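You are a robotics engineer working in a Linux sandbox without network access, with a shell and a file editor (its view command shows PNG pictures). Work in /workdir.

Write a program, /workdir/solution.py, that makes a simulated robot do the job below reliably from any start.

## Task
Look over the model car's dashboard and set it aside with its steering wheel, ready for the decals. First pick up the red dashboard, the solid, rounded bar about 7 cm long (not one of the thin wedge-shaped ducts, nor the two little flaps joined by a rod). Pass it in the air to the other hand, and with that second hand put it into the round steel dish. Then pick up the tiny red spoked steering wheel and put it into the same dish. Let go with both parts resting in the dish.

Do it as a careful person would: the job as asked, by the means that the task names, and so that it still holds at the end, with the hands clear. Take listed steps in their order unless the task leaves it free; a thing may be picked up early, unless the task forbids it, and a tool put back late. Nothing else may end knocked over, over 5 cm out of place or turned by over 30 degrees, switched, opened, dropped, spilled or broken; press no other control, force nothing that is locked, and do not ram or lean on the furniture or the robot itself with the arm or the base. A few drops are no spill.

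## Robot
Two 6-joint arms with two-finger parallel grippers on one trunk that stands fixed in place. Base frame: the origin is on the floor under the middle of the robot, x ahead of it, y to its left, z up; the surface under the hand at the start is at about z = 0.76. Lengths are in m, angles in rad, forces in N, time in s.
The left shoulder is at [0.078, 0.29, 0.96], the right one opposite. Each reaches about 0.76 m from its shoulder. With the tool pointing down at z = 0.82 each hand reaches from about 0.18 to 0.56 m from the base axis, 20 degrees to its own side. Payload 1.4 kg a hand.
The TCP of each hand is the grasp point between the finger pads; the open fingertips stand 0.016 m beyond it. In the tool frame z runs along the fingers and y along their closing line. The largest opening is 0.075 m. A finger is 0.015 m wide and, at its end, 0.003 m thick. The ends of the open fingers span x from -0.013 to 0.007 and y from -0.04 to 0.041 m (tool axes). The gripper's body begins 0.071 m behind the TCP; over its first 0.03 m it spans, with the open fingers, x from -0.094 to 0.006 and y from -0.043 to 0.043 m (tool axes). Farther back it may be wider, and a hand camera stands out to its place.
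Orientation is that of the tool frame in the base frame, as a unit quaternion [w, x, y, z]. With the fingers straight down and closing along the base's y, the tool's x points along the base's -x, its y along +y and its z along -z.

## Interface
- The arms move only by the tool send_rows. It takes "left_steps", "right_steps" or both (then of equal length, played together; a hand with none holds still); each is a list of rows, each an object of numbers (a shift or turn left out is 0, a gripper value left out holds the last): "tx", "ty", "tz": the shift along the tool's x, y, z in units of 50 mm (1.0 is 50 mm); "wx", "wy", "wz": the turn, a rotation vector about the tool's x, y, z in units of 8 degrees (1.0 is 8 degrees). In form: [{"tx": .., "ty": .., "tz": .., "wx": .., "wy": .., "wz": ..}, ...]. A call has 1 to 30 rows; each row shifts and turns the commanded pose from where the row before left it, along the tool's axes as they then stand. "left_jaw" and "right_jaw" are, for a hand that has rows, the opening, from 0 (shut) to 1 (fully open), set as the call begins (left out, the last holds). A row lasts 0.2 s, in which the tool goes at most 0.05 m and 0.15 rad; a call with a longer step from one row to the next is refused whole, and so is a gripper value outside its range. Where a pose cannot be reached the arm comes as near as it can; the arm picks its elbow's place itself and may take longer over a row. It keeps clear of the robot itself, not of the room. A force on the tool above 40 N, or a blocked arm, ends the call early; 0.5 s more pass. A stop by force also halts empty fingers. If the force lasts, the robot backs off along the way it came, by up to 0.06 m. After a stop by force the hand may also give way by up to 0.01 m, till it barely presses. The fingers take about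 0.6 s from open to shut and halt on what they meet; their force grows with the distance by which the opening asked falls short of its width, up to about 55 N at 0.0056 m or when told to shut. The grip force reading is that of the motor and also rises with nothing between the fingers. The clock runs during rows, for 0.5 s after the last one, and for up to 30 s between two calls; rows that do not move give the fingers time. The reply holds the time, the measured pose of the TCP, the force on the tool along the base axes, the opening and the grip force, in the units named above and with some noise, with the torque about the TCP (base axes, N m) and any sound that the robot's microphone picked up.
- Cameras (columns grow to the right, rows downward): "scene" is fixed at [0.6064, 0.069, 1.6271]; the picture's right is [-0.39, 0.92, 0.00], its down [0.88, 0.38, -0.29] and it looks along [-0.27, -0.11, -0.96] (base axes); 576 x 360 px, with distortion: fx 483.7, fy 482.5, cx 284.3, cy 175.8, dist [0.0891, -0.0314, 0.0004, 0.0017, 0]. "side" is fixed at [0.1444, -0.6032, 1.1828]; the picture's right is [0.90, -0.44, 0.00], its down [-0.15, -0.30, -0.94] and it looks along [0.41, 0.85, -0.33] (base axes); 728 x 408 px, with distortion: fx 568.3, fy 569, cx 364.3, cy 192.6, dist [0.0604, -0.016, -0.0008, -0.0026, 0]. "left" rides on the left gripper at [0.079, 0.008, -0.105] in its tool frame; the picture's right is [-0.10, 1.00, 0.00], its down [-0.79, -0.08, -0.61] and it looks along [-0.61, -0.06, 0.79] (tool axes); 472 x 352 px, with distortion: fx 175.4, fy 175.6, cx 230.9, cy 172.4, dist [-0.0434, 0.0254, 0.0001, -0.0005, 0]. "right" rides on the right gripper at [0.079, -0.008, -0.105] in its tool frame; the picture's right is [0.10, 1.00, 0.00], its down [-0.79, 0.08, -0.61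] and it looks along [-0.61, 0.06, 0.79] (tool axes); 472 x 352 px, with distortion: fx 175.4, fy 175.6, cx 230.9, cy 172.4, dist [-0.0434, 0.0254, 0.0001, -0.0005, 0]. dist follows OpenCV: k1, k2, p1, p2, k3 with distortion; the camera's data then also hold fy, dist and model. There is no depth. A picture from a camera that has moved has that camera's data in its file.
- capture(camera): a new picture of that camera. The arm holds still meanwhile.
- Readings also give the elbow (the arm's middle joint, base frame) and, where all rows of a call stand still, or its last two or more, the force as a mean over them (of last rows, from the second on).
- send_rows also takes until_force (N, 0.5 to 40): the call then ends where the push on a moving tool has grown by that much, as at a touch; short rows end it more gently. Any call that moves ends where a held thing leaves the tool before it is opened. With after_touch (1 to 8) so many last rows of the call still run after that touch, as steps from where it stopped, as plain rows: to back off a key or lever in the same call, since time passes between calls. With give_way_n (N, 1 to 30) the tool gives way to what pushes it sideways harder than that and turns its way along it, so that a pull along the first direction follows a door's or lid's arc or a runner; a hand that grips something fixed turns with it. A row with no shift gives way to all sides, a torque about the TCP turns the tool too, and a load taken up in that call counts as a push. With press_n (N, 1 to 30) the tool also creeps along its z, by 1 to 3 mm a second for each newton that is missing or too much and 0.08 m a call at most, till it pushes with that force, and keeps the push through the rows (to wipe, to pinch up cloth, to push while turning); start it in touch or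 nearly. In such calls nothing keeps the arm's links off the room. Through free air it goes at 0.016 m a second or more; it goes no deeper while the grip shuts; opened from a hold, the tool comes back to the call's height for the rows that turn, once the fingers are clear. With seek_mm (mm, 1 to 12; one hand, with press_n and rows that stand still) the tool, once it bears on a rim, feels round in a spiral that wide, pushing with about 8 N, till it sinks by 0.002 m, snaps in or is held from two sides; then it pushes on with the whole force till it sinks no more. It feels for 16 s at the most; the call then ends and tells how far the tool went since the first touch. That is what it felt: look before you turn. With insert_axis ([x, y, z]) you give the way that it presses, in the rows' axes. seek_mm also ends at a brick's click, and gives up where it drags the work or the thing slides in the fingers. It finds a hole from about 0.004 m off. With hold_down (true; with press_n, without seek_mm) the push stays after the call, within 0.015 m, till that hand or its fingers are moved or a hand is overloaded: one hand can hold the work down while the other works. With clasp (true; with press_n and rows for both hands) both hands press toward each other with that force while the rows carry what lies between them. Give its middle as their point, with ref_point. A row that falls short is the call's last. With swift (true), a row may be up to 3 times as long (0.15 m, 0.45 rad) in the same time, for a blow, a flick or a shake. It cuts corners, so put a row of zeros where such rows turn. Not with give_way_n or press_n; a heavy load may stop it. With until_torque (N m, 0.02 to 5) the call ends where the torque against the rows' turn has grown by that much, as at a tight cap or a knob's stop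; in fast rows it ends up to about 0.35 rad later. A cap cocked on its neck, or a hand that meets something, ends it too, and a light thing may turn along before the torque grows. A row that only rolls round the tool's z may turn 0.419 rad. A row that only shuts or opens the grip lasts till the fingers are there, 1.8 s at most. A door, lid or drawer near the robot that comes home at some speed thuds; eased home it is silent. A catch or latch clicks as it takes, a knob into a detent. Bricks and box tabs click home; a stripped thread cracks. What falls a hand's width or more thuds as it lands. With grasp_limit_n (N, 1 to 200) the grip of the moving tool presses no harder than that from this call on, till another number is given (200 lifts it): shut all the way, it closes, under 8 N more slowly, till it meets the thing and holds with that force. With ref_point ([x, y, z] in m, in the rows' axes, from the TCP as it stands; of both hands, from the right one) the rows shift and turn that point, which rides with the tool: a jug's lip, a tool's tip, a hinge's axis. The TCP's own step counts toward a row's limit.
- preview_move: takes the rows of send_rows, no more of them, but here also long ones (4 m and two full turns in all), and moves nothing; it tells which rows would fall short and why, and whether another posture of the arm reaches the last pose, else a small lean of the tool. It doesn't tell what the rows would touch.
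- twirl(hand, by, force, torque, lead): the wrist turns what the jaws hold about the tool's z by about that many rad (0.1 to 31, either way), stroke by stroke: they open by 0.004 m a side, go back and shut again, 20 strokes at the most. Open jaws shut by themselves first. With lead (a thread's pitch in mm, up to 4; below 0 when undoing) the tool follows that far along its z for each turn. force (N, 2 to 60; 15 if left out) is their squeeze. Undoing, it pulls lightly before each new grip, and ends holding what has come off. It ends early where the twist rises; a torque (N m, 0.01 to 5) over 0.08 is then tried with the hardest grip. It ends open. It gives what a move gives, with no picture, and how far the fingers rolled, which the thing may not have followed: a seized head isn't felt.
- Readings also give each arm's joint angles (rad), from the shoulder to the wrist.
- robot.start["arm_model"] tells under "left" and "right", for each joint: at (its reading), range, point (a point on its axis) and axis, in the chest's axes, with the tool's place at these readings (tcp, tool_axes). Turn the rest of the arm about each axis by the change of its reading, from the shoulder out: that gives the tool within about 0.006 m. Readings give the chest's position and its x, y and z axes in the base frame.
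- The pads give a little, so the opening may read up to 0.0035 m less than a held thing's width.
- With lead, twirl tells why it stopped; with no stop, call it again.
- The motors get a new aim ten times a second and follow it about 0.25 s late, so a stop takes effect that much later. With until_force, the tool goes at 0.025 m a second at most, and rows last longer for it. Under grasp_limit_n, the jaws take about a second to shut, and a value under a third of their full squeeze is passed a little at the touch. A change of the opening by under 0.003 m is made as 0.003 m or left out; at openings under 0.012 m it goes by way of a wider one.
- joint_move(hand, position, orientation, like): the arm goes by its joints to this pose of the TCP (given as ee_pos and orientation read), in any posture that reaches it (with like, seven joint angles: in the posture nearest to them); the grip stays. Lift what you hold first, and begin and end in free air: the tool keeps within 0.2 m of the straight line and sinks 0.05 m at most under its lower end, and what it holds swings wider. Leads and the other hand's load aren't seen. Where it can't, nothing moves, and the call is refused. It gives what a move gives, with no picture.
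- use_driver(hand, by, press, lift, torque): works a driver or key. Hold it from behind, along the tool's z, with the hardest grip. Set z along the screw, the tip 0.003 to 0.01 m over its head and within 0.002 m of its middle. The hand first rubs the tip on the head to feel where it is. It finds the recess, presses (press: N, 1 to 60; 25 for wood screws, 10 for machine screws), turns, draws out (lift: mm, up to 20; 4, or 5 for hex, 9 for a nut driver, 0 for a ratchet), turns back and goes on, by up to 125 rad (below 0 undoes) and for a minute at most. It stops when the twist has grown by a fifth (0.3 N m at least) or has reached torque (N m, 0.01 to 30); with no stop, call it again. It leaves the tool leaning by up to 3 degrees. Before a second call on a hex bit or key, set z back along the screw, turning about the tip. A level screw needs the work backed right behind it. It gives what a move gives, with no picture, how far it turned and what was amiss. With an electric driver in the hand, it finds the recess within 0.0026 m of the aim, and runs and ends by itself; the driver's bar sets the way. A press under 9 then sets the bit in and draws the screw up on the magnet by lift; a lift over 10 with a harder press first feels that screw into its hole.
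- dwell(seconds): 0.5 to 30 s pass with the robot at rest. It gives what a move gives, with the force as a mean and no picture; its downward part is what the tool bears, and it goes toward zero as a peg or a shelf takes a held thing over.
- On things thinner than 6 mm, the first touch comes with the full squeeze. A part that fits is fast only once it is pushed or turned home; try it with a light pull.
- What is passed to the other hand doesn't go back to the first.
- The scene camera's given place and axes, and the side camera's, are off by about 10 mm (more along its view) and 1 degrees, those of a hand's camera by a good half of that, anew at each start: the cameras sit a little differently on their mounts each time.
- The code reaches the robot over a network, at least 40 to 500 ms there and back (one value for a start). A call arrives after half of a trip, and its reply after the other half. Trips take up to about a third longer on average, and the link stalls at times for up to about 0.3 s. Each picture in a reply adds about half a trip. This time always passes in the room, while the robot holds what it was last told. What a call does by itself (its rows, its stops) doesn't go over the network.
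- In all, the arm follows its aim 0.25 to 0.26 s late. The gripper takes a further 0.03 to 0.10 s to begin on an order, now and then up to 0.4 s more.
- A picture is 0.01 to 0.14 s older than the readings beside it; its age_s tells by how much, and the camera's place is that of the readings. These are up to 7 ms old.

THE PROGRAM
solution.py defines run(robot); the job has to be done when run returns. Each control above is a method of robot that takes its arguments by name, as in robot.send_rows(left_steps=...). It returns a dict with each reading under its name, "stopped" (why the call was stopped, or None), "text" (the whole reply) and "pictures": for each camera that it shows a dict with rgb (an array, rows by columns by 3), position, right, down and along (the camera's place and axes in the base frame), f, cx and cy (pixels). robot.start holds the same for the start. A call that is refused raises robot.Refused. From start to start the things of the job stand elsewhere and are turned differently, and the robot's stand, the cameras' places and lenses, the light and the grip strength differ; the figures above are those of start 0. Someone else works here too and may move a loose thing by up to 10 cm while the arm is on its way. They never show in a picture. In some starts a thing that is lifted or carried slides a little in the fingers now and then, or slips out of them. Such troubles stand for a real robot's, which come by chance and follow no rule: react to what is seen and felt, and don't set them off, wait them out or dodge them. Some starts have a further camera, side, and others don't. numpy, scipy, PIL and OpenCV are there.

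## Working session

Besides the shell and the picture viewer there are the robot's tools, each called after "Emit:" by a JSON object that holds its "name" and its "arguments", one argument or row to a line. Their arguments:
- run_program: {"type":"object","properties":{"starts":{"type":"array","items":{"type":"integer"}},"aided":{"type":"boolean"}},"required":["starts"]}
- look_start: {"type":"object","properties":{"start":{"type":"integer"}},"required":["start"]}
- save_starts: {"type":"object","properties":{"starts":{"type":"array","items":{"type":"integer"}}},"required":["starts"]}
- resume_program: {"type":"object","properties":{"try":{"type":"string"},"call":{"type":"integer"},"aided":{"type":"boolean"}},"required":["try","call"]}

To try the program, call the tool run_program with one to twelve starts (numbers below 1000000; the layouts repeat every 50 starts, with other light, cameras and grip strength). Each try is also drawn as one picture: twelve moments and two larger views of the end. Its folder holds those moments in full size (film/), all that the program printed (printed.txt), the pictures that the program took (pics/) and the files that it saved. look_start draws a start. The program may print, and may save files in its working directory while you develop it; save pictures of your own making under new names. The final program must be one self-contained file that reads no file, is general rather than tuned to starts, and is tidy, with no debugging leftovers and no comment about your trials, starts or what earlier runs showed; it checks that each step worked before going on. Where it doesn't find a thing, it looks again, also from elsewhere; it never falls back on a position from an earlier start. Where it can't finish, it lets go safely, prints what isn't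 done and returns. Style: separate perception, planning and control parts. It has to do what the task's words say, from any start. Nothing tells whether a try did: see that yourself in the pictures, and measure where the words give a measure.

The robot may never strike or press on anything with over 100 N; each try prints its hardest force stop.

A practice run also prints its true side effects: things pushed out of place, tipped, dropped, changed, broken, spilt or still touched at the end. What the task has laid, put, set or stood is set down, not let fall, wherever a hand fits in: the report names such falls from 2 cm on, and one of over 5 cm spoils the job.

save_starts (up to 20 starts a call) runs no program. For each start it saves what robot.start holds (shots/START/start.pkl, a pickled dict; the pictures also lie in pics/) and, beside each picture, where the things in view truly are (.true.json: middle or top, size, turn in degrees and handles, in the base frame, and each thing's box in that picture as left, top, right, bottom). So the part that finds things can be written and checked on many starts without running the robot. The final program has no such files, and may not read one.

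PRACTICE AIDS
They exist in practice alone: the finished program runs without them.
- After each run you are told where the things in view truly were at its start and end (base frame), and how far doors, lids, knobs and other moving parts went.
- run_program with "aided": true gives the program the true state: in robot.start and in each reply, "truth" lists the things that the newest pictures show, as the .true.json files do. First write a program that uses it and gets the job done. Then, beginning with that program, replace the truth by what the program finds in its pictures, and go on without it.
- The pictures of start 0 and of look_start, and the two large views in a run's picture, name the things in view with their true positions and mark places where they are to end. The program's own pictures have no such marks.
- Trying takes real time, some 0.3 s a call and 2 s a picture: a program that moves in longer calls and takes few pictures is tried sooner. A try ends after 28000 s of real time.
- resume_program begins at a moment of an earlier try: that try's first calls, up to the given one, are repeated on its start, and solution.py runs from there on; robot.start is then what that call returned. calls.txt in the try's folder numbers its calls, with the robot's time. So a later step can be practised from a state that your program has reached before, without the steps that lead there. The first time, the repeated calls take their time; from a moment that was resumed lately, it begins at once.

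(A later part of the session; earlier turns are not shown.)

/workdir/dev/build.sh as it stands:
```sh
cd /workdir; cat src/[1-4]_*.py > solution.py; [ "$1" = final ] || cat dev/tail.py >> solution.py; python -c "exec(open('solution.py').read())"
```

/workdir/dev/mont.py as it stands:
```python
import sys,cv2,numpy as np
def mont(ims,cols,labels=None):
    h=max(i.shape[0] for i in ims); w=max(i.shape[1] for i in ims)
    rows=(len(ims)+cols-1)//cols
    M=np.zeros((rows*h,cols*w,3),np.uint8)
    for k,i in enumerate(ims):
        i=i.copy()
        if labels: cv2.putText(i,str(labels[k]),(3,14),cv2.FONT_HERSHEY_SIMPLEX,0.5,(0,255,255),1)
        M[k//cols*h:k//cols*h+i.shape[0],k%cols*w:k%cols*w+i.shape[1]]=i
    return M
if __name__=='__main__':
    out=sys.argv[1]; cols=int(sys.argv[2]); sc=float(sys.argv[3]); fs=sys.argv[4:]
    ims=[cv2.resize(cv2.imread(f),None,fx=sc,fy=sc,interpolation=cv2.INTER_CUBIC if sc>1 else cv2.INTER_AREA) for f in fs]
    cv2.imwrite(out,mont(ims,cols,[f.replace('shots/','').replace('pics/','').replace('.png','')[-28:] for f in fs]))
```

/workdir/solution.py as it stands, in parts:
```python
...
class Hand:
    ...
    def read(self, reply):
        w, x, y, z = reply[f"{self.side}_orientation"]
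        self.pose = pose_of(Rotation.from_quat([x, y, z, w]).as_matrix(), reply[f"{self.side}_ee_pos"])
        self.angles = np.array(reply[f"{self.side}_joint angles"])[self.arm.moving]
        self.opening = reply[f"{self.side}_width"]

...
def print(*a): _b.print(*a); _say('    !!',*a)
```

View /workdir/runs/018_start101/film.png

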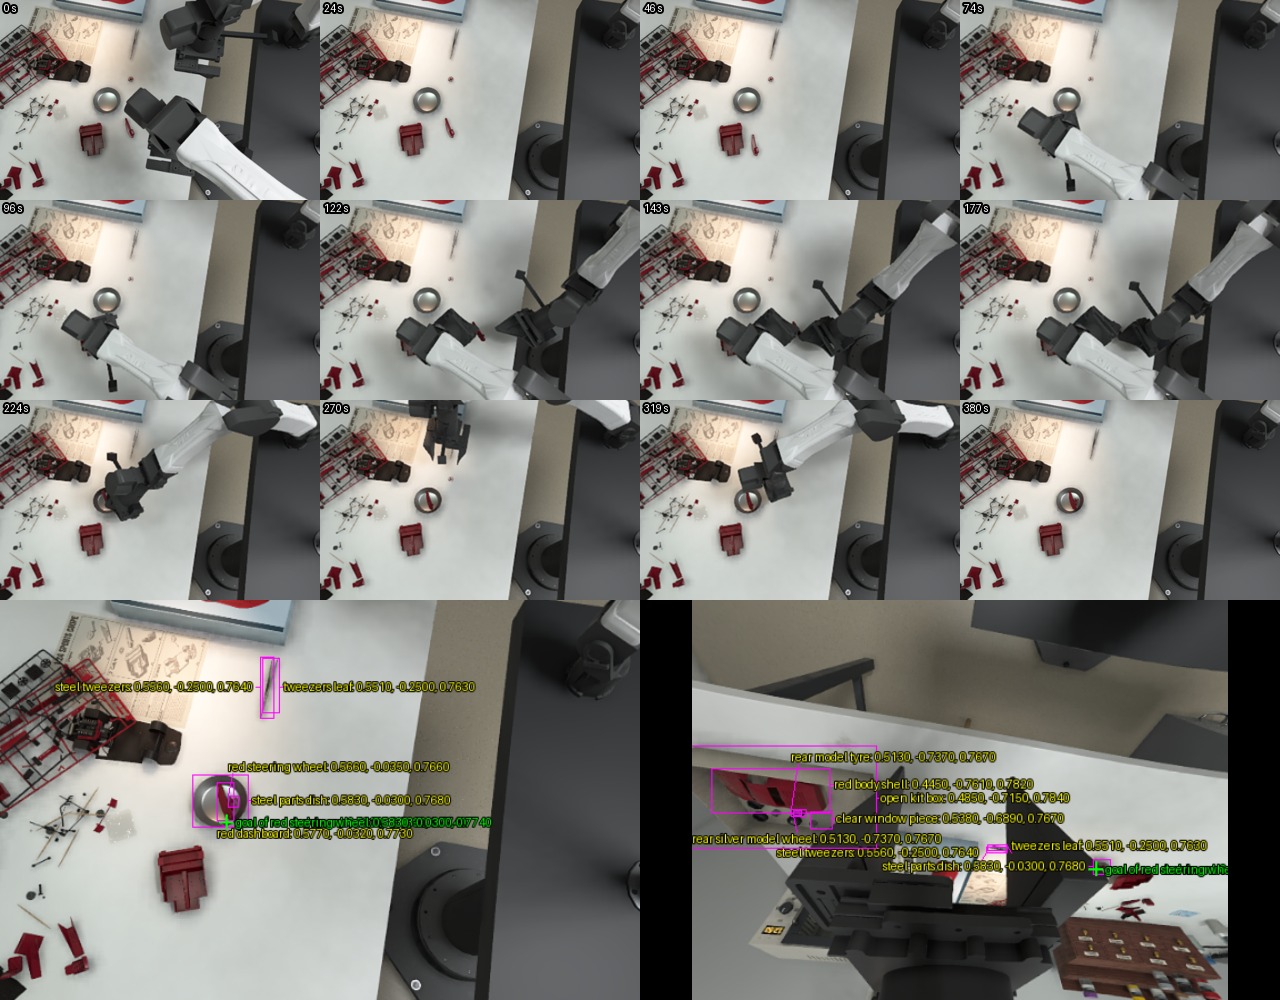

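```bash
cd /workdir && sh dev/build.sh final && python - <<'EOF'
import ast,re,collections
s=open('/workdir/solution.py').read(); t=ast.parse(s)
words=collections.Counter(re.findall(r'[A-Za-z_]\w*',s))
names=set()
for n in ast.walk(t):
    if isinstance(n,(ast.FunctionDef,ast.ClassDef)): names.add(n.name)
    elif isinstance(n,ast.Name) and isinstance(n.ctx,ast.Store): names.add(n.id)
    elif isinstance(n,ast.Attribute) and isinstance(n.ctx,ast.Store): names.add(n.attr)
    elif isinstance(n,ast.alias): names.add(n.asname or n.name)
print('used once:',[n for n in names if words[n]<2])
for f in ast.walk(t):
    if isinstance(f,ast.FunctionDef):
        st={n.id for n in ast.walk(f) if isinstance(n,ast.Name) and isinstance(n.ctx,ast.Store)}|{a.arg for a in f.args.args}
        ld={n.id for n in ast.walk(f) if isinstance(n,ast.Name) and isinstance(n.ctx,ast.Load)}
        if st-ld-{'_','self'}: print(f.name,st-ld-{'_','self'})
print(len(s.splitlines()),max(map(len,s.splitlines())))
EOF
grep -nE 'open\(|pickle|truth|imwrite|trial|start [0-9]|print\(' solution.py; tail -18 solution.py; md5sum solution.py
```

```text
used once: ['run']
1318 120
1304:                    print(f"Setback: {setback}.")
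1313:            print(f"Setback: {setback}.")
1318:    print(f"Not done: {'; '.join(job.undone())}." if job.undone() else "Both parts lie in the dish.")
                    hand.clear_away()
                    break
                except Setback as setback:
                    print(f"Setback: {setback}.")


def run(robot):
    job, setbacks = Job(robot), Counter()
    for _ in range(STEP_LIMIT):
        try:
            job.advance()
        except Setback as setback:
            print(f"Setback: {setback}.")
            setbacks[str(setback)] += 1
        if not job.undone() or REPEAT_LIMIT in setbacks.values():
            break
    job.finish()
    print(f"Not done: {'; '.join(job.undone())}." if job.undone() else "Both parts lie in the dish.")
e7839484bbf5f3cc7b397e860f4d84cd  solution.py
```

Emit:
{"name": "run_program", "arguments": {
  "starts": [20,21,22,23,24,25,26,27,28,29],
  "aided": false
}}

```text
start 20: the program ran to its end; ended at 353 s after 166 calls; force stops 0; side effects: none; picture: runs/019_start20/film.png
truly, at the start (base frame, m): red dashboard middle [0.553, 0.113, 0.765], turned 4.0 degrees; steel parts dish middle [0.629, -0.061, 0.768], turned 165.0 degrees; red steering wheel middle [0.573, -0.221, 0.762], turned 65.0 degrees; tweezers leaf middle [0.601, -0.25, 0.763], turned to -0.0 degrees (shut 0.0, open 4.0); steel tweezers middle [0.606, -0.25, 0.764], turned -90.0 degrees; grey sanding stick middle [0.615, 0.45, 0.762], turned -86.0 degrees
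truly, at the end (base frame, m): red dashboard middle [0.621, -0.067, 0.773], turned -65.0 degrees; steel parts dish middle [0.626, -0.067, 0.768], turned 162.0 degrees; red steering wheel middle [0.609, -0.075, 0.766], turned 72.0 degrees; grey sanding stick middle [0.615, 0.45, 0.762], turned -86.0 degrees; tweezers leaf middle [0.601, -0.25, 0.763], turned to -0.0 degrees (shut 0.0, open 4.0); steel tweezers middle [0.606, -0.25, 0.764], turned -90.0 degrees; red body shell middle [0.495, -0.761, 0.782], turned -92.0 degrees; open kit box middle [0.535, -0.715, 0.784], turned 180.0 degrees
truly, parts that move: tweezers leaf turns from 0 (shut) to 4 (open) degrees: -0 at the start, -0 to -0 on the way, -0 at the end
Both parts lie in the dish.

start 21: the program ran to its end; ended at 370 s after 163 calls; force stops 0; side effects: none; picture: runs/019_start21/film.png
truly, at the start (base frame, m): red dashboard middle [0.52, 0.198, 0.765], turned 84.0 degrees; steel parts dish middle [0.599, -0.068, 0.768], turned 99.0 degrees; red steering wheel middle [0.462, -0.065, 0.762], turned -127.0 degrees; tweezers leaf middle [0.551, -0.25, 0.763], turned to -0.0 degrees (shut 0.0, open 4.0); steel tweezers middle [0.556, -0.25, 0.764], turned -90.0 degrees; red cabin tub middle [0.606, 0.102, 0.771], turned -70.0 degrees; grey sanding stick middle [0.565, 0.45, 0.762], turned -86.0 degrees; red car seat middle [0.725, 0.251, 0.771], turned -150.0 degrees
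truly, at the end (base frame, m): red dashboard middle [0.596, -0.072, 0.771], turned -80.0 degrees; steel parts dish middle [0.595, -0.072, 0.768], turned 100.0 degrees; red steering wheel middle [0.578, -0.072, 0.766], turned -129.0 degrees; grey sanding stick middle [0.565, 0.45, 0.762], turned -86.0 degrees; tweezers leaf middle [0.551, -0.25, 0.763], turned to -0.0 degrees (shut 0.0, open 4.0); steel tweezers middle [0.556, -0.25, 0.764], turned -90.0 degrees; open kit box middle [0.485, -0.715, 0.784], turned 180.0 degrees; red body shell middle [0.445, -0.761, 0.782], turned -92.0 degrees; clear window piece middle [0.538, -0.689, 0.767], turned -170.0 degrees
truly, parts that move: tweezers leaf turns from 0 (shut) to 4 (open) degrees: -0 at the start, -0 to -0 on the way, -0 at the end
Both parts lie in the dish.

start 22: the program ran to its end; ended at 310 s after 149 calls; force stops 0; side effects: none; picture: runs/019_start22/film.png
truly, at the start (base frame, m): red dashboard middle [0.385, 0.112, 0.765], turned -168.0 degrees; steel parts dish middle [0.549, -0.031, 0.768], turned -79.0 degrees; red steering wheel middle [0.426, -0.104, 0.762], turned -167.0 degrees; red cabin tub middle [0.556, 0.102, 0.771], turned -70.0 degrees; tweezers leaf middle [0.501, -0.25, 0.763], turned to -0.0 degrees (shut 0.0, open 4.0); steel tweezers middle [0.506, -0.25, 0.764], turned -90.0 degrees; small clear bag middle [0.68, 0.038, 0.763]; red car seat middle [0.675, 0.251, 0.771], turned -150.0 degrees
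truly, at the end (base frame, m): red dashboard middle [0.55, -0.035, 0.771], turned 104.0 degrees; steel parts dish middle [0.55, -0.036, 0.768], turned -76.0 degrees; red steering wheel middle [0.532, -0.039, 0.766], turned -139.0 degrees; grey sanding stick middle [0.515, 0.45, 0.762], turned -86.0 degrees; tweezers leaf middle [0.501, -0.25, 0.763], turned to -0.0 degrees (shut 0.0, open 4.0); steel tweezers middle [0.506, -0.25, 0.764], turned -90.0 degrees; open kit box middle [0.435, -0.715, 0.784], turned 180.0 degrees; red body shell middle [0.395, -0.761, 0.782], turned -92.0 degrees; clear window piece middle [0.488, -0.689, 0.767], turned -170.0 degrees; rear silver model wheel middle [0.463, -0.737, 0.767], turned -90.0 degrees; rear model tyre middle [0.463, -0.737, 0.767], turned -90.0 degrees; kit box lid middle [0.645, -0.432, 0.78], turned 0.0 degrees; front silver model wheel middle [0.505, -0.72, 0.765], turned -90.0 degrees; steel paint stirrer middle [0.582, 0.628, 0.761], turned 0.0 degrees
truly, parts that move: tweezers leaf turns from 0 (shut) to 4 (open) degrees: -0 at the start, -0 to -0 on the way, -0 at the end
Both parts lie in the dish.

start 23: the program ran to its end; ended at 1021 s after 497 calls; force stops 0; side effects: none; picture: runs/019_start23/film.png
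truly, at the start (base frame, m): red dashboard middle [0.5, 0.157, 0.765], turned -162.0 degrees; steel parts dish middle [0.601, -0.007, 0.768], turned 85.0 degrees; red steering wheel middle [0.477, -0.014, 0.762], turned -154.0 degrees; tweezers leaf middle [0.551, -0.2, 0.763], turned to -0.0 degrees (shut 0.0, open 4.0); steel tweezers middle [0.556, -0.2, 0.764], turned -90.0 degrees; grey sanding stick middle [0.565, 0.5, 0.762], turned -86.0 degrees; turntable button middle [0.311, 0.89, 0.776], slid to -0.0 (shut 0.0, open 0.002)
truly, at the end (base frame, m): red dashboard middle [0.605, -0.005, 0.772], turned 115.0 degrees; steel parts dish middle [0.603, -0.006, 0.768], turned 86.0 degrees; red steering wheel middle [0.556, 0.014, 0.762], turned 76.0 degrees; grey sanding stick middle [0.565, 0.5, 0.762], turned -86.0 degrees; open kit box middle [0.485, -0.665, 0.784], turned 180.0 degrees; red body shell middle [0.445, -0.711, 0.782], turned -92.0 degrees; clear window piece middle [0.538, -0.639, 0.767], turned -170.0 degrees; tweezers leaf middle [0.551, -0.2, 0.763], turned to -0.0 degrees (shut 0.0, open 4.0); steel tweezers middle [0.556, -0.2, 0.764], turned -90.0 degrees; rear model tyre middle [0.513, -0.687, 0.767], turned -90.0 degrees
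truly, parts that move: tweezers leaf turns from 0 (shut) to 4 (open) degrees: -0 at the start, -0 to -0 on the way, -0 at the end; turntable button slides from 0 (shut) to 2 (open) mm: -0 at the start, -0 to -0 on the way, -0 at the end
Setback: stopped in row 3 (left hand): the held thing left the tool; the commanded pose is now the measured one.
Setback: stopped in row 4 (left hand): the held thing left the tool; the commanded pose is now the measured one.
Setback: the part is not where it was seen.
Setback: stopped in row 30 (left hand): the held thing left the tool; the commanded pose is now the measured one.
Setback: the fingers could not be set around the part.
Setback: the fingers could not be set around the part.
Setback: the fingers could not be set around the part.
Both parts lie in the dish.

start 24: the program ran to its end; ended at 297 s after 161 calls; force stops 0; side effects: none; picture: runs/019_start24/film.png
truly, at the start (base frame, m): red dashboard middle [0.441, 0.137, 0.765], turned 42.0 degrees; steel parts dish middle [0.524, -0.027, 0.768], turned -21.0 degrees; red steering wheel middle [0.382, -0.115, 0.762], turned 132.0 degrees; steel tweezers middle [0.506, -0.25, 0.764], turned -90.0 degrees; tweezers leaf middle [0.501, -0.25, 0.763], turned to -0.0 degrees (shut 0.0, open 4.0); red cabin tub middle [0.556, 0.102, 0.771], turned -70.0 degrees; grey sanding stick middle [0.515, 0.45, 0.762], turned -86.0 degrees
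truly, at the end (base frame, m): red dashboard middle [0.526, -0.023, 0.77], turned -44.0 degrees; steel parts dish middle [0.52, -0.03, 0.768], turned -22.0 degrees; red steering wheel middle [0.511, -0.041, 0.766], turned -141.0 degrees; tweezers leaf middle [0.501, -0.25, 0.763], turned to -0.0 degrees (shut 0.0, open 4.0); steel tweezers middle [0.506, -0.25, 0.764], turned -90.0 degrees; open kit box middle [0.435, -0.715, 0.784], turned 180.0 degrees; red body shell middle [0.395, -0.761, 0.782], turned -92.0 degrees; clear window piece middle [0.488, -0.689, 0.767], turned -170.0 degrees; rear silver model wheel middle [0.463, -0.737, 0.767], turned -90.0 degrees; rear model tyre middle [0.463, -0.737, 0.767], turned -90.0 degrees; kit box lid middle [0.645, -0.432, 0.78], turned 0.0 degrees; front silver model wheel middle [0.505, -0.72, 0.765], turned -90.0 degrees
truly, parts that move: tweezers leaf turns from 0 (shut) to 4 (open) degrees: -0 at the start, -0 to -0 on the way, -0 at the end
Both parts lie in the dish.

start 25: the program ran to its end; ended at 288 s after 155 calls; force stops 0; side effects: none; picture: runs/019_start25/film.png
truly, at the start (base frame, m): red dashboard middle [0.45, 0.188, 0.765], turned -46.0 degrees; steel parts dish middle [0.605, -0.021, 0.768], turned 173.0 degrees; red steering wheel middle [0.423, -0.07, 0.762], turned 75.0 degrees; steel tweezers middle [0.556, -0.25, 0.764], turned -90.0 degrees; red cabin tub middle [0.606, 0.102, 0.771], turned -70.0 degrees; tweezers leaf middle [0.551, -0.25, 0.763], turned to -0.0 degrees (shut 0.0, open 4.0); grey sanding stick middle [0.565, 0.45, 0.762], turned -86.0 degrees; red car seat middle [0.725, 0.251, 0.771], turned -150.0 degrees; left-hand red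 intake duct middle [0.747, 0.215, 0.765], turned -52.0 degrees
truly, at the end (base frame, m): red dashboard middle [0.602, -0.026, 0.768], turned -48.0 degrees; steel parts dish middle [0.602, -0.027, 0.768], turned 169.0 degrees; red steering wheel middle [0.587, -0.041, 0.766], turned -163.0 degrees; grey sanding stick middle [0.565, 0.45, 0.762], turned -86.0 degrees; tweezers leaf middle [0.551, -0.25, 0.763], turned to -0.0 degrees (shut 0.0, open 4.0); steel tweezers middle [0.556, -0.25, 0.764], turned -90.0 degrees; open kit box middle [0.485, -0.715, 0.784], turned 180.0 degrees; red body shell middle [0.445, -0.761, 0.782], turned -92.0 degrees; clear window piece middle [0.538, -0.689, 0.767], turned -170.0 degrees
truly, parts that move: tweezers leaf turns from 0 (shut) to 4 (open) degrees: -0 at the start, -0 to -0 on the way, -0 at the end
Both parts lie in the dish.

start 26: the program ran to its end; ended at 296 s after 148 calls; force stops 0; side effects: none; picture: runs/019_start26/film.png
truly, at the start (base frame, m): red dashboard middle [0.457, 0.056, 0.765], turned -21.0 degrees; steel parts dish middle [0.552, -0.119, 0.768], turned 170.0 degrees; red steering wheel middle [0.364, -0.242, 0.762], turned -46.0 degrees; tweezers leaf middle [0.501, -0.3, 0.763], turned to -0.0 degrees (shut 0.0, open 4.0); steel tweezers middle [0.506, -0.3, 0.764], turned -90.0 degrees; grey sanding stick middle [0.515, 0.4, 0.762], turned -86.0 degrees; steel paint stirrer middle [0.582, 0.578, 0.761], turned 0.0 degrees; yellow cement brush middle [0.601, 0.606, 0.763], turned 3.0 degrees; turntable platter middle [0.37, 0.79, 0.789], turned to 0.0 degrees (shut 0.0, open 360.0); red cabin tub middle [0.556, 0.052, 0.771], turned -70.0 degrees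; wide green paintbrush middle [0.596, 0.633, 0.763], turned -2.0 degrees; display turntable middle [0.359, 0.79, 0.773], turned -90.0 degrees; fine blue paintbrush middle [0.601, 0.658, 0.763], turned -6.0 degrees; kit box lid middle [0.645, -0.482, 0.78], turned 0.0 degrees
truly, at the end (base frame, m): red dashboard middle [0.555, -0.115, 0.77], turned -56.0 degrees; steel parts dish middle [0.549, -0.118, 0.768], turned 171.0 degrees; red steering wheel middle [0.534, -0.127, 0.766], turned -9.0 degrees; grey sanding stick middle [0.515, 0.4, 0.762], turned -86.0 degrees; tweezers leaf middle [0.501, -0.3, 0.763], turned to -0.0 degrees (shut 0.0, open 4.0); steel tweezers middle [0.506, -0.3, 0.764], turned -90.0 degrees; steel paint stirrer middle [0.582, 0.578, 0.761], turned 0.0 degrees; turntable platter middle [0.37, 0.79, 0.789], turned to 0.0 degrees (shut 0.0, open 360.0); open kit box middle [0.435, -0.765, 0.784], turned 180.0 degrees; display turntable middle [0.359, 0.79, 0.773], turned -90.0 degrees; kit box lid middle [0.645, -0.482, 0.78], turned 0.0 degrees; clear window piece middle [0.488, -0.739, 0.767], turned -170.0 degrees; red body shell middle [0.395, -0.811, 0.782], turned -92.0 degrees; yellow cement brush middle [0.601, 0.606, 0.763], turned 3.0 degrees; wide green paintbrush middle [0.596, 0.633, 0.763], turned -2.0 degrees
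truly, parts that move: tweezers leaf turns from 0 (shut) to 4 (open) degrees: -0 at the start, -0 to -0 on the way, -0 at the end; turntable platter turns from 0 (shut) to 360 (open) degrees: 0 at the start, 0 to 0 on the way, 0 at the end
Both parts lie in the dish.

start 27: the program ran to its end; ended at 330 s after 166 calls; force stops 0; side effects: none; picture: runs/019_start27/film.png
truly, at the start (base frame, m): red dashboard middle [0.514, 0.198, 0.765], turned -9.0 degrees; steel parts dish middle [0.605, -0.031, 0.768], turned -175.0 degrees; red steering wheel middle [0.424, -0.09, 0.762], turned 56.0 degrees; steel tweezers middle [0.556, -0.25, 0.764], turned -90.0 degrees; tweezers leaf middle [0.552, -0.25, 0.763], turned to -0.0 degrees (shut 0.0, open 4.0); grey sanding stick middle [0.565, 0.45, 0.762], turned -86.0 degrees; red cabin tub middle [0.606, 0.103, 0.771], turned -70.0 degrees; turntable button middle [0.311, 0.84, 0.776], slid to -0.0 (shut 0.0, open 0.002); turntable platter middle [0.42, 0.84, 0.789], turned to 0.0 degrees (shut 0.0, open 360.0)
truly, at the end (base frame, m): red dashboard middle [0.6, -0.031, 0.773], turned -78.0 degrees; steel parts dish middle [0.6, -0.031, 0.768], turned -169.0 degrees; red steering wheel middle [0.58, -0.03, 0.766], turned 177.0 degrees; grey sanding stick middle [0.565, 0.45, 0.762], turned -86.0 degrees; tweezers leaf middle [0.552, -0.25, 0.763], turned to -0.0 degrees (shut 0.0, open 4.0); steel tweezers middle [0.556, -0.25, 0.764], turned -90.0 degrees; open kit box middle [0.485, -0.715, 0.784], turned -180.0 degrees; red body shell middle [0.445, -0.76, 0.782], turned -92.0 degrees; clear window piece middle [0.538, -0.689, 0.767], turned -170.0 degrees
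truly, parts that move: tweezers leaf turns from 0 (shut) to 4 (open) degrees: -0 at the start, -0 to -0 on the way, -0 at the end; turntable button slides from 0 (shut) to 2 (open) mm: -0 at the start, -0 to -0 on the way, -0 at the end; turntable platter turns from 0 (shut) to 360 (open) degrees: 0 at the start, 0 to 0 on the way, 0 at the end
Both parts lie in the dish.

start 28: the program ran to its end; ended at 303 s after 160 calls; force stops 0; side effects: none; picture: runs/019_start28/film.png
truly, at the start (base frame, m): red dashboard middle [0.422, 0.133, 0.765], turned 111.0 degrees; steel parts dish middle [0.584, -0.032, 0.768], turned 149.0 degrees; red steering wheel middle [0.474, -0.023, 0.762], turned 73.0 degrees; steel tweezers middle [0.556, -0.25, 0.764], turned -90.0 degrees; tweezers leaf middle [0.551, -0.25, 0.763], turned to -0.0 degrees (shut 0.0, open 4.0); red cabin tub middle [0.606, 0.102, 0.771], turned -70.0 degrees
truly, at the end (base frame, m): red dashboard middle [0.587, -0.032, 0.772], turned 107.0 degrees; steel parts dish middle [0.585, -0.033, 0.768], turned 152.0 degrees; red steering wheel middle [0.569, -0.036, 0.766], turned 62.0 degrees; grey sanding stick middle [0.565, 0.45, 0.762], turned -86.0 degrees; tweezers leaf middle [0.551, -0.25, 0.763], turned to -0.0 degrees (shut 0.0, open 4.0); steel tweezers middle [0.556, -0.25, 0.764], turned -90.0 degrees; open kit box middle [0.485, -0.715, 0.784], turned 180.0 degrees; red body shell middle [0.445, -0.761, 0.782], turned -92.0 degrees; clear window piece middle [0.538, -0.689, 0.767], turned -170.0 degrees; rear silver model wheel middle [0.513, -0.737, 0.767], turned -90.0 degrees; rear model tyre middle [0.513, -0.737, 0.767], turned -90.0 degrees
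truly, parts that move: tweezers leaf turns from 0 (shut) to 4 (open) degrees: -0 at the start, -0 to -0 on the way, -0 at the end
Both parts lie in the dish.

start 29: the program ran to its end; ended at 314 s after 169 calls; force stops 0; side effects: none; picture: runs/019_start29/film.png
truly, at the start (base frame, m): red dashboard middle [0.44, 0.219, 0.765], turned -36.0 degrees; steel parts dish middle [0.534, -0.005, 0.768], turned 33.0 degrees; red steering wheel middle [0.464, -0.16, 0.762], turned 95.0 degrees; red cabin tub middle [0.556, 0.153, 0.771], turned -70.0 degrees; steel tweezers middle [0.506, -0.2, 0.764], turned -90.0 degrees; tweezers leaf middle [0.502, -0.2, 0.763], turned to -0.0 degrees (shut 0.0, open 4.0); red car seat middle [0.675, 0.301, 0.771], turned -150.0 degrees; small clear bag middle [0.68, 0.088, 0.763]; grey sanding stick middle [0.515, 0.5, 0.762], turned -86.0 degrees; left-hand red intake duct middle [0.697, 0.265, 0.765], turned -52.0 degrees; red headlamp cover pair middle [0.708, 0.076, 0.761], turned -99.0 degrees; grey brake disc middle [0.718, 0.075, 0.762], turned -110.0 degrees; black chassis pan middle [0.717, -0.055, 0.77], turned -90.0 degrees
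truly, at the end (base frame, m): red dashboard middle [0.531, -0.007, 0.774], turned -50.0 degrees; steel parts dish middle [0.532, -0.007, 0.768], turned 34.0 degrees; red steering wheel middle [0.518, -0.02, 0.766], turned 147.0 degrees; grey sanding stick middle [0.515, 0.5, 0.762], turned -86.0 degrees; open kit box middle [0.435, -0.665, 0.784], turned -180.0 degrees; red body shell middle [0.395, -0.71, 0.782], turned -92.0 degrees; tweezers leaf middle [0.502, -0.2, 0.763], turned to -0.0 degrees (shut 0.0, open 4.0); rear silver model wheel middle [0.463, -0.687, 0.767], turned -90.0 degrees; rear model tyre middle [0.463, -0.687, 0.767], turned -90.0 degrees; steel tweezers middle [0.506, -0.2, 0.764], turned -90.0 degrees; rear silver model wheel middle [0.501, -0.71, 0.767], turned -90.0 degrees; rear model tyre middle [0.501, -0.71, 0.767], turned -90.0 degrees; kit box lid middle [0.645, -0.382, 0.78], turned 0.0 degrees; front silver model wheel middle [0.485, -0.745, 0.765], turned -90.0 degrees; red cabin tub middle [0.556, 0.153, 0.771], turned -70.0 degrees
truly, parts that move: tweezers leaf turns from 0 (shut) to 4 (open) degrees: -0 at the start, -0 to -0 on the way, -0 at the end
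Both parts lie in the dish.
```

View /workdir/runs/019_start23/film.png

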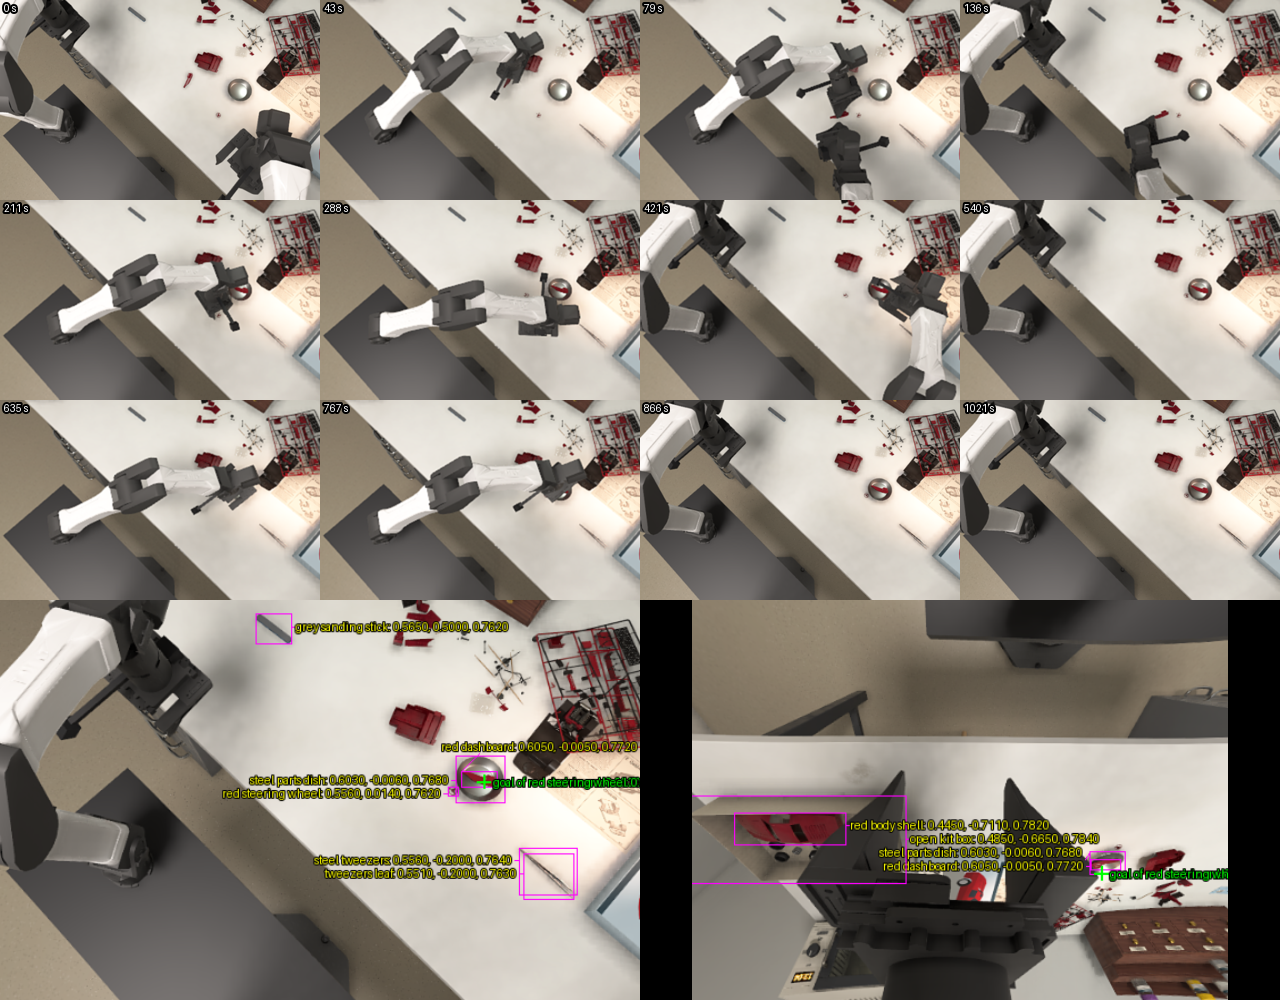

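```bash
cd /workdir && cp solution.py dev/solution_019.py && cp -r src dev/src_019 && ls runs/019_start23 && ls runs/019_start23/pics | grep png | tr '\n' ' ' && sed -n '120,135p' runs/019_start23/calls.txt | cut -c1-260; grep -n -i 'left the' runs/019_start23/calls.txt | cut -c1-300
```

```text
calls.txt
film
film.png
pics
printed.txt
solution.py
000_left.png 000_right.png 000_scene.png 000_side.png 002_left.png 004_right.png 009_scene.png 010_scene.png 015_left.png 019_left.png 034_left.png 051_left.png 052_right.png 056_left.png 057_right.png 071_left.png 072_right.png 080_left.png 081_right.png 097_right.png 100_right.png 113_right.png 119_right.png 123_scene.png 128_left.png 132_left.png 148_left.png 159_left.png 164_left.png 168_scene.png 172_left.png 176_left.png 180_left.png 186_left.png 190_left.png 193_left.png 208_left.png 218_left.png 223_left.png 227_scene.png 232_right.png 237_right.png 241_right.png 247_scene.png 250_left.png 253_left.png 258_left.png 261_left.png 264_left.png 277_left.png 290_left.png 294_left.png 298_scene.png 302_left.png 305_left.png 308_left.png 312_left.png 317_left.png 321_left.png 324_left.png 328_left.png 333_left.png 348_left.png 351_left.png 356_left.png 361_left.png 365_left.png 370_left.png 375_left.png 378_scene.png 382_left.png 386_left.png 390_left.png 394_left.png 411_left.png 415_left.png 418_left.png 423_left.png 427_left.png 441_left.png 445_left.png 449_left.png 453_left.png 457_left.png 463_left.png 468_left.png 471_scene.png 475_left.png 478_left.png 482_left.png 486_left.png 489_left.png 493_left.png 498_left.png 513_left.png 518_left.png 522_left.png 527_left.png 531_left.png 535_left.png 539_left.png 544_left.png 548_left.png 120 231.9 s capture
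121 234.5 s send_rows
122 235.5 s send_rows
123 237.9 s send_rows
124 238.9 s send_rows
125 239.9 s send_rows
126 241.8 s send_rows
127 242.8 s send_rows
128 246.5 s send_rows
129 247.7 s send_rows
130 247.8 s capture
131 255.2 s send_rows
132 261.9 s send_rows
133 262.6 s send_rows
134 262.8 s capture
135 269.6 s send_rows
```

```bash
cd /workdir && python - <<'EOF'
exec(open('/workdir/dev/lib.py').read())
ims=[];lab=[]
for n in '148 159 208 218 277 290 333 348 441 531 544 548'.split():
    im=cv2.imread(f'/workdir/runs/019_start23/pics/{n}_left.png'); im=(255*(im/255.)**.75).astype(np.uint8)
    ims.append(cv2.resize(im[95:245,140:320],None,fx=2,fy=2,interpolation=cv2.INTER_CUBIC)); lab.append(n)
cv2.imwrite('/workdir/dev/m.png',mont(ims,4,lab))
EOF
sh dev/build.sh
```

```text
(no output)
```

View /workdir/dev/m.png

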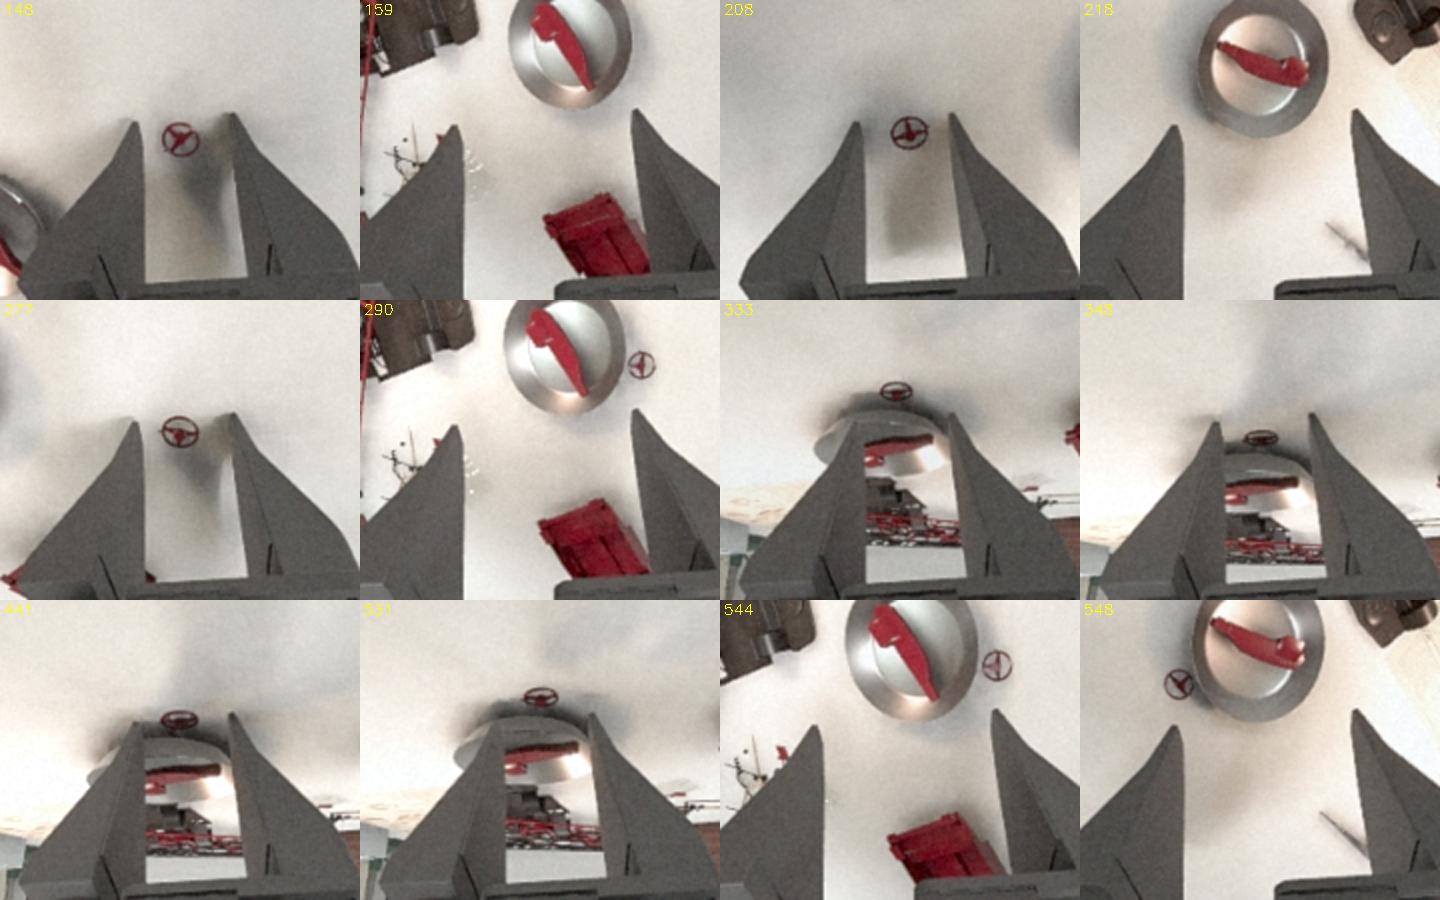

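Emit:
{"name": "run_program", "arguments": {
  "starts": [23,73],
  "aided": true
}}

```text
start 23: the program ran to its end; ended at 374 s after 193 calls; force stops 0; side effects: none; picture: runs/020_start23/film.png
truly, at the start (base frame, m): red dashboard middle [0.5, 0.157, 0.765], turned -162.0 degrees; steel parts dish middle [0.601, -0.007, 0.768], turned 85.0 degrees; red steering wheel middle [0.477, -0.014, 0.762], turned -154.0 degrees; tweezers leaf middle [0.551, -0.2, 0.763], turned to -0.0 degrees (shut 0.0, open 4.0); steel tweezers middle [0.556, -0.2, 0.764], turned -90.0 degrees; grey sanding stick middle [0.565, 0.5, 0.762], turned -86.0 degrees; turntable button middle [0.311, 0.89, 0.776], slid to -0.0 (shut 0.0, open 0.002)
truly, at the end (base frame, m): red dashboard middle [0.602, -0.004, 0.772], turned 126.0 degrees; steel parts dish middle [0.603, -0.004, 0.768], turned 91.0 degrees; red steering wheel middle [0.617, 0.0, 0.766], turned -89.0 degrees; grey sanding stick middle [0.565, 0.5, 0.762], turned -86.0 degrees; open kit box middle [0.485, -0.665, 0.784], turned 180.0 degrees; red body shell middle [0.445, -0.711, 0.782], turned -92.0 degrees; clear window piece middle [0.538, -0.639, 0.767], turned -170.0 degrees; tweezers leaf middle [0.551, -0.2, 0.763], turned to -0.0 degrees (shut 0.0, open 4.0); steel tweezers middle [0.556, -0.2, 0.764], turned -90.0 degrees; rear model tyre middle [0.513, -0.687, 0.767], turned -90.0 degrees
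truly, parts that move: tweezers leaf turns from 0 (shut) to 4 (open) degrees: -0 at the start, -0 to -0 on the way, -0 at the end; turntable button slides from 0 (shut) to 2 (open) mm: -0 at the start, -0 to -0 on the way, -0 at the end
Setback: the dish is not where it was seen.
Both parts lie in the dish.

start 73: the program ran to its end; ended at 337 s after 176 calls; force stops 0; side effects: none; picture: runs/020_start73/film.png
truly, at the start (base frame, m): red dashboard middle [0.5, 0.157, 0.765], turned -162.0 degrees; steel parts dish middle [0.601, -0.007, 0.768], turned 85.0 degrees; red steering wheel middle [0.477, -0.014, 0.762], turned -154.0 degrees; tweezers leaf middle [0.551, -0.2, 0.763], turned to -0.0 degrees (shut 0.0, open 4.0); steel tweezers middle [0.556, -0.2, 0.764], turned -90.0 degrees; grey sanding stick middle [0.565, 0.5, 0.762], turned -86.0 degrees; turntable button middle [0.311, 0.89, 0.776], slid to -0.0 (shut 0.0, open 0.002)
truly, at the end (base frame, m): red dashboard middle [0.606, -0.005, 0.772], turned 107.0 degrees; steel parts dish middle [0.604, -0.007, 0.768], turned 86.0 degrees; red steering wheel middle [0.59, 0.005, 0.766], turned 0.0 degrees; open kit box middle [0.485, -0.665, 0.784], turned 180.0 degrees; red body shell middle [0.445, -0.711, 0.782], turned -92.0 degrees; clear window piece middle [0.538, -0.639, 0.767], turned -170.0 degrees; tweezers leaf middle [0.551, -0.2, 0.763], turned to -0.0 degrees (shut 0.0, open 4.0); steel tweezers middle [0.556, -0.2, 0.764], turned -90.0 degrees; rear silver model wheel middle [0.513, -0.687, 0.767], turned -90.0 degrees; rear model tyre middle [0.513, -0.687, 0.767], turned -90.0 degrees; front silver model wheel middle [0.555, -0.67, 0.765],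 turned -90.0 degrees
truly, parts that move: tweezers leaf turns from 0 (shut) to 4 (open) degrees: -0 at the start, -0 to -0 on the way, -0 at the end; turntable button slides from 0 (shut) to 2 (open) mm: -0 at the start, -0 to -0 on the way, -0 at the end
Setback: the dish is not where it was seen.
Setback: stopped in row 23 (left hand): the held thing left the tool; the commanded pose is now the measured one.
Both parts lie in the dish.
```

```bash
cd /workdir && cat runs/019_start23/pics/548_left.json | head -c 900; echo; cat dev/c5.py dev/c6.py; for r in 020_start23 020_start73; do echo == $r; grep -B7 -A3 '!! Setback' runs/$r/trace.txt | cut -c1-250; done; python dev/health.py runs/020*
```

```text
{"position": [0.5576, 0.0706, 0.944], "right": [0.6398, -0.6588, 0.3957], "down": [-0.7685, -0.5541, 0.3199], "along": [0.0086, -0.5088, -0.8609], "f": 175.4, "cx": 230.9, "cy": 172.4, "fy": 175.6, "dist": [-0.0434, 0.0254, 0.0001, -0.0005, 0], "model": "radial", "age_s": 0.098}
exec(open('/workdir/dev/lib.py').read())
import os
# cache of inspection views
out=[]
for r in sorted(glob.glob('/workdir/runs/*')):
    if not os.path.exists(f'{r}/trace.txt') or not os.path.exists(f'{r}/log.pkl'): continue
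    if os.path.exists(f'{r}/insp.pkl'): continue
    n=0; todo=[]
    for l in open(f'{r}/trace.txt'):
        if l[0].isdigit(): n=int(l.split()[0])
        elif 'survey_dish' in l: todo.append(n)
    out=[]
    if todo:
      R=Run(r)
      for i in todo:
        if i not in R.raw: continue
        v=R.view(i)
        if 'steel parts dish' not in v.truth: continue
        t=v.truth['steel parts dish']['centre']; g=Dish(np.array([t[0],t[1],.777])); d=locate_dish(v,g)
        w=v.truth.get('red steering wheel',{'centre':[9,9]})['centre']; b=v.truth.get('red dashboard',{'centre':[9,9]})['centre']
        if d is not None: out.append((r[14:],i,R.raw[i][1],v.pose,v.hidden,d.rim,int(norm(np.subtract(b[:2],t[:2]))<.04),int(norm(np.subtract(w[:2],t[:2]))<.04)))
    pickle.dump(out,open(f'{r}/insp.pkl','wb'))
exec(open('/workdir/dev/lib.py').read())
n=0
for f in sorted(glob.glob('/workdir/runs/*/insp.pkl')):
    for r,i,p,pose,hid,rim,b,w in pickle.load(open(f,'rb')):
        v=View(p); v.pose=pose; v.hidden=hid; o=survey_dish(v,Dish(rim)); n+=1
        if (o.dashboard,o.wheel)!=(b,w): print(r,i,b,w,o.dashboard,o.wheel)
print(n)
== 020_start23
158 303.6 lay_in_dish>travel l 4 [[616.8  28.8 839.4] ypr[-118.    4. -145.]] F [4.9, -2.6, -1.4] w 16.5 g 7.3  
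159 305.4 lay_in_dish>travel l 6 [[617.2  28.4 839.8] ypr[-117.    4. -145.]] F [-0.1, -0.3, -1.8] w 16.5 g 6.7  
160 307.1 lay_in_dish>travel l 5 [[618.4  27.5 842.9] ypr[-117.    4. -145.]] F [-0.5, 0.2, -1.4] w 16.5 g 6.9  
161 308.1 lay_in_dish>check_hold>holds l 2 [[618.4  27.5 843. ] ypr[-117.    4. -145.]] F [0.2, 0.1, -1.6] w 16.5 g 7.6  
162 left [('dashboard', [606, -6, 772], 123.0, 16), ('arts dish', [606, -6, 768], 88.0, 0), ('ing wheel', [618, 15, 848], -74.0, 46)]
    find_dishes ()
    locate_dish None
    !! Setback: the dish is not where it was seen.
163 315.0 park>travel l 30 [[404.1 236.9 816. ] ypr[-179.    0. -180.]] F [4.1, -2.0, -1.8] w 15.9 g 5.7  
164 316.6 park>travel l 5 [[399.6 238.7 815.5] ypr[180.  -0. 180.]] F [1.2, -0.9, -1.5] w 15.9 g 5.8  
165 scene [('dashboard', [606, -6, 772], 123.0, 16), ('arts dish', [606, -6, 768], 88.0, 0), ('ing wheel', [397, 233, 800], -112.0, 25)]
== 020_start73
163 297.8 holds l 2 [[473.7  -4.9 814.5] ypr[-110.   -5.  180.]] F [3.8, -0.7, -0.2] w 16.3 g 9.0  
    plan_release ([[583.3   9.9 806.2] ypr[-140.    0. -145.]], 5.5489)
164 303.1 lay_in_dish>travel l 21 [[581.6  10.  842.9] ypr[-140.   -0. -145.]] F [0.3, 0.1, -1.1] w 16.3 g 8.9  
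165 304.1 lay_in_dish>check_hold>holds l 2 [[581.7  10.  843. ] ypr[-140.   -0. -145.]] F [0.0, -0.3, -0.3] w 16.3 g 8.9  
166 left [('dashboard', [606, -5, 772], 107.0, 6), ('arts dish', [604, -7, 768], 86.0, 0), ('ing wheel', [584, 0, 844], -176.0, 35)]
    find_dishes ()
    locate_dish None
    !! Setback: the dish is not where it was seen.
167 311.1 park>travel l 29 [[399.1 239.4 815. ] ypr[ 180.   -0. -180.]] F [2.0, -1.5, -0.8] w 16.3 g 8.4  
168 scene [('dashboard', [606, -5, 772], 107.0, 6), ('arts dish', [604, -7, 768], 86.0, 0), ('ing wheel', [404, 233, 800], 136.0, 13)]
    find_dishes (Dish([ 0.614 -0.003  0.777]))
169 312.8 holds l 2 [[399.1 239.4 815. ] ypr[ 180.   -0. -180.]] F [1.5, -0.5, -1.0] w 16.3 g 8.8  
    plan_release ([[590.3  -2.1 785.1] ypr[-133.   -4. -145.]], 6.0327)
170 319.1 lay_in_dish>travel l 30 [[576.4  18.7 821.6] ypr[-135.   -1. -147.]] F [1.1, -0.2, 0.5] w 0.0 g 0.1 stopped in row 23 (left hand): the held thing left the tool; the commanded pose is now the measured one 
    !! Setback: stopped in row 23 (left hand): the held thing left the tool; the commanded pose is now the measured one.
171 320.1 holds l 2 [[576.4  18.7 821.5] ypr[-135.   -1. -147.]] F [-0.1, -0.6, 0.5] w 0.0 g 0.0  
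172 323.6 inspect_dish>travel l 14 [[591.1  26.6 848.4] ypr[-117.  -13. -154.]] F [-6.6, 1.5, 0.4] w 0.0 g 0.1  
173 324.8 inspect_dish>set_opening l 1 [[590.6  26.8 848.3] ypr[-117.  -13. -154.]] F [-5.9, 0.9, -0.5] w 75.1 g 0.1  
020_start23 cal [0.95 0.93] ho [0.87 0.87 0.86] ++ drop 8@8 5@15 grips l12.6 r6.0 l16.5 F8 M0.2 
020_start73 cal [0.93 0.92] ho [0.84 0.88 0.92] ++ drop 7@6 grips l12.9 r5.4 l16.3 F7 M0.2 
```

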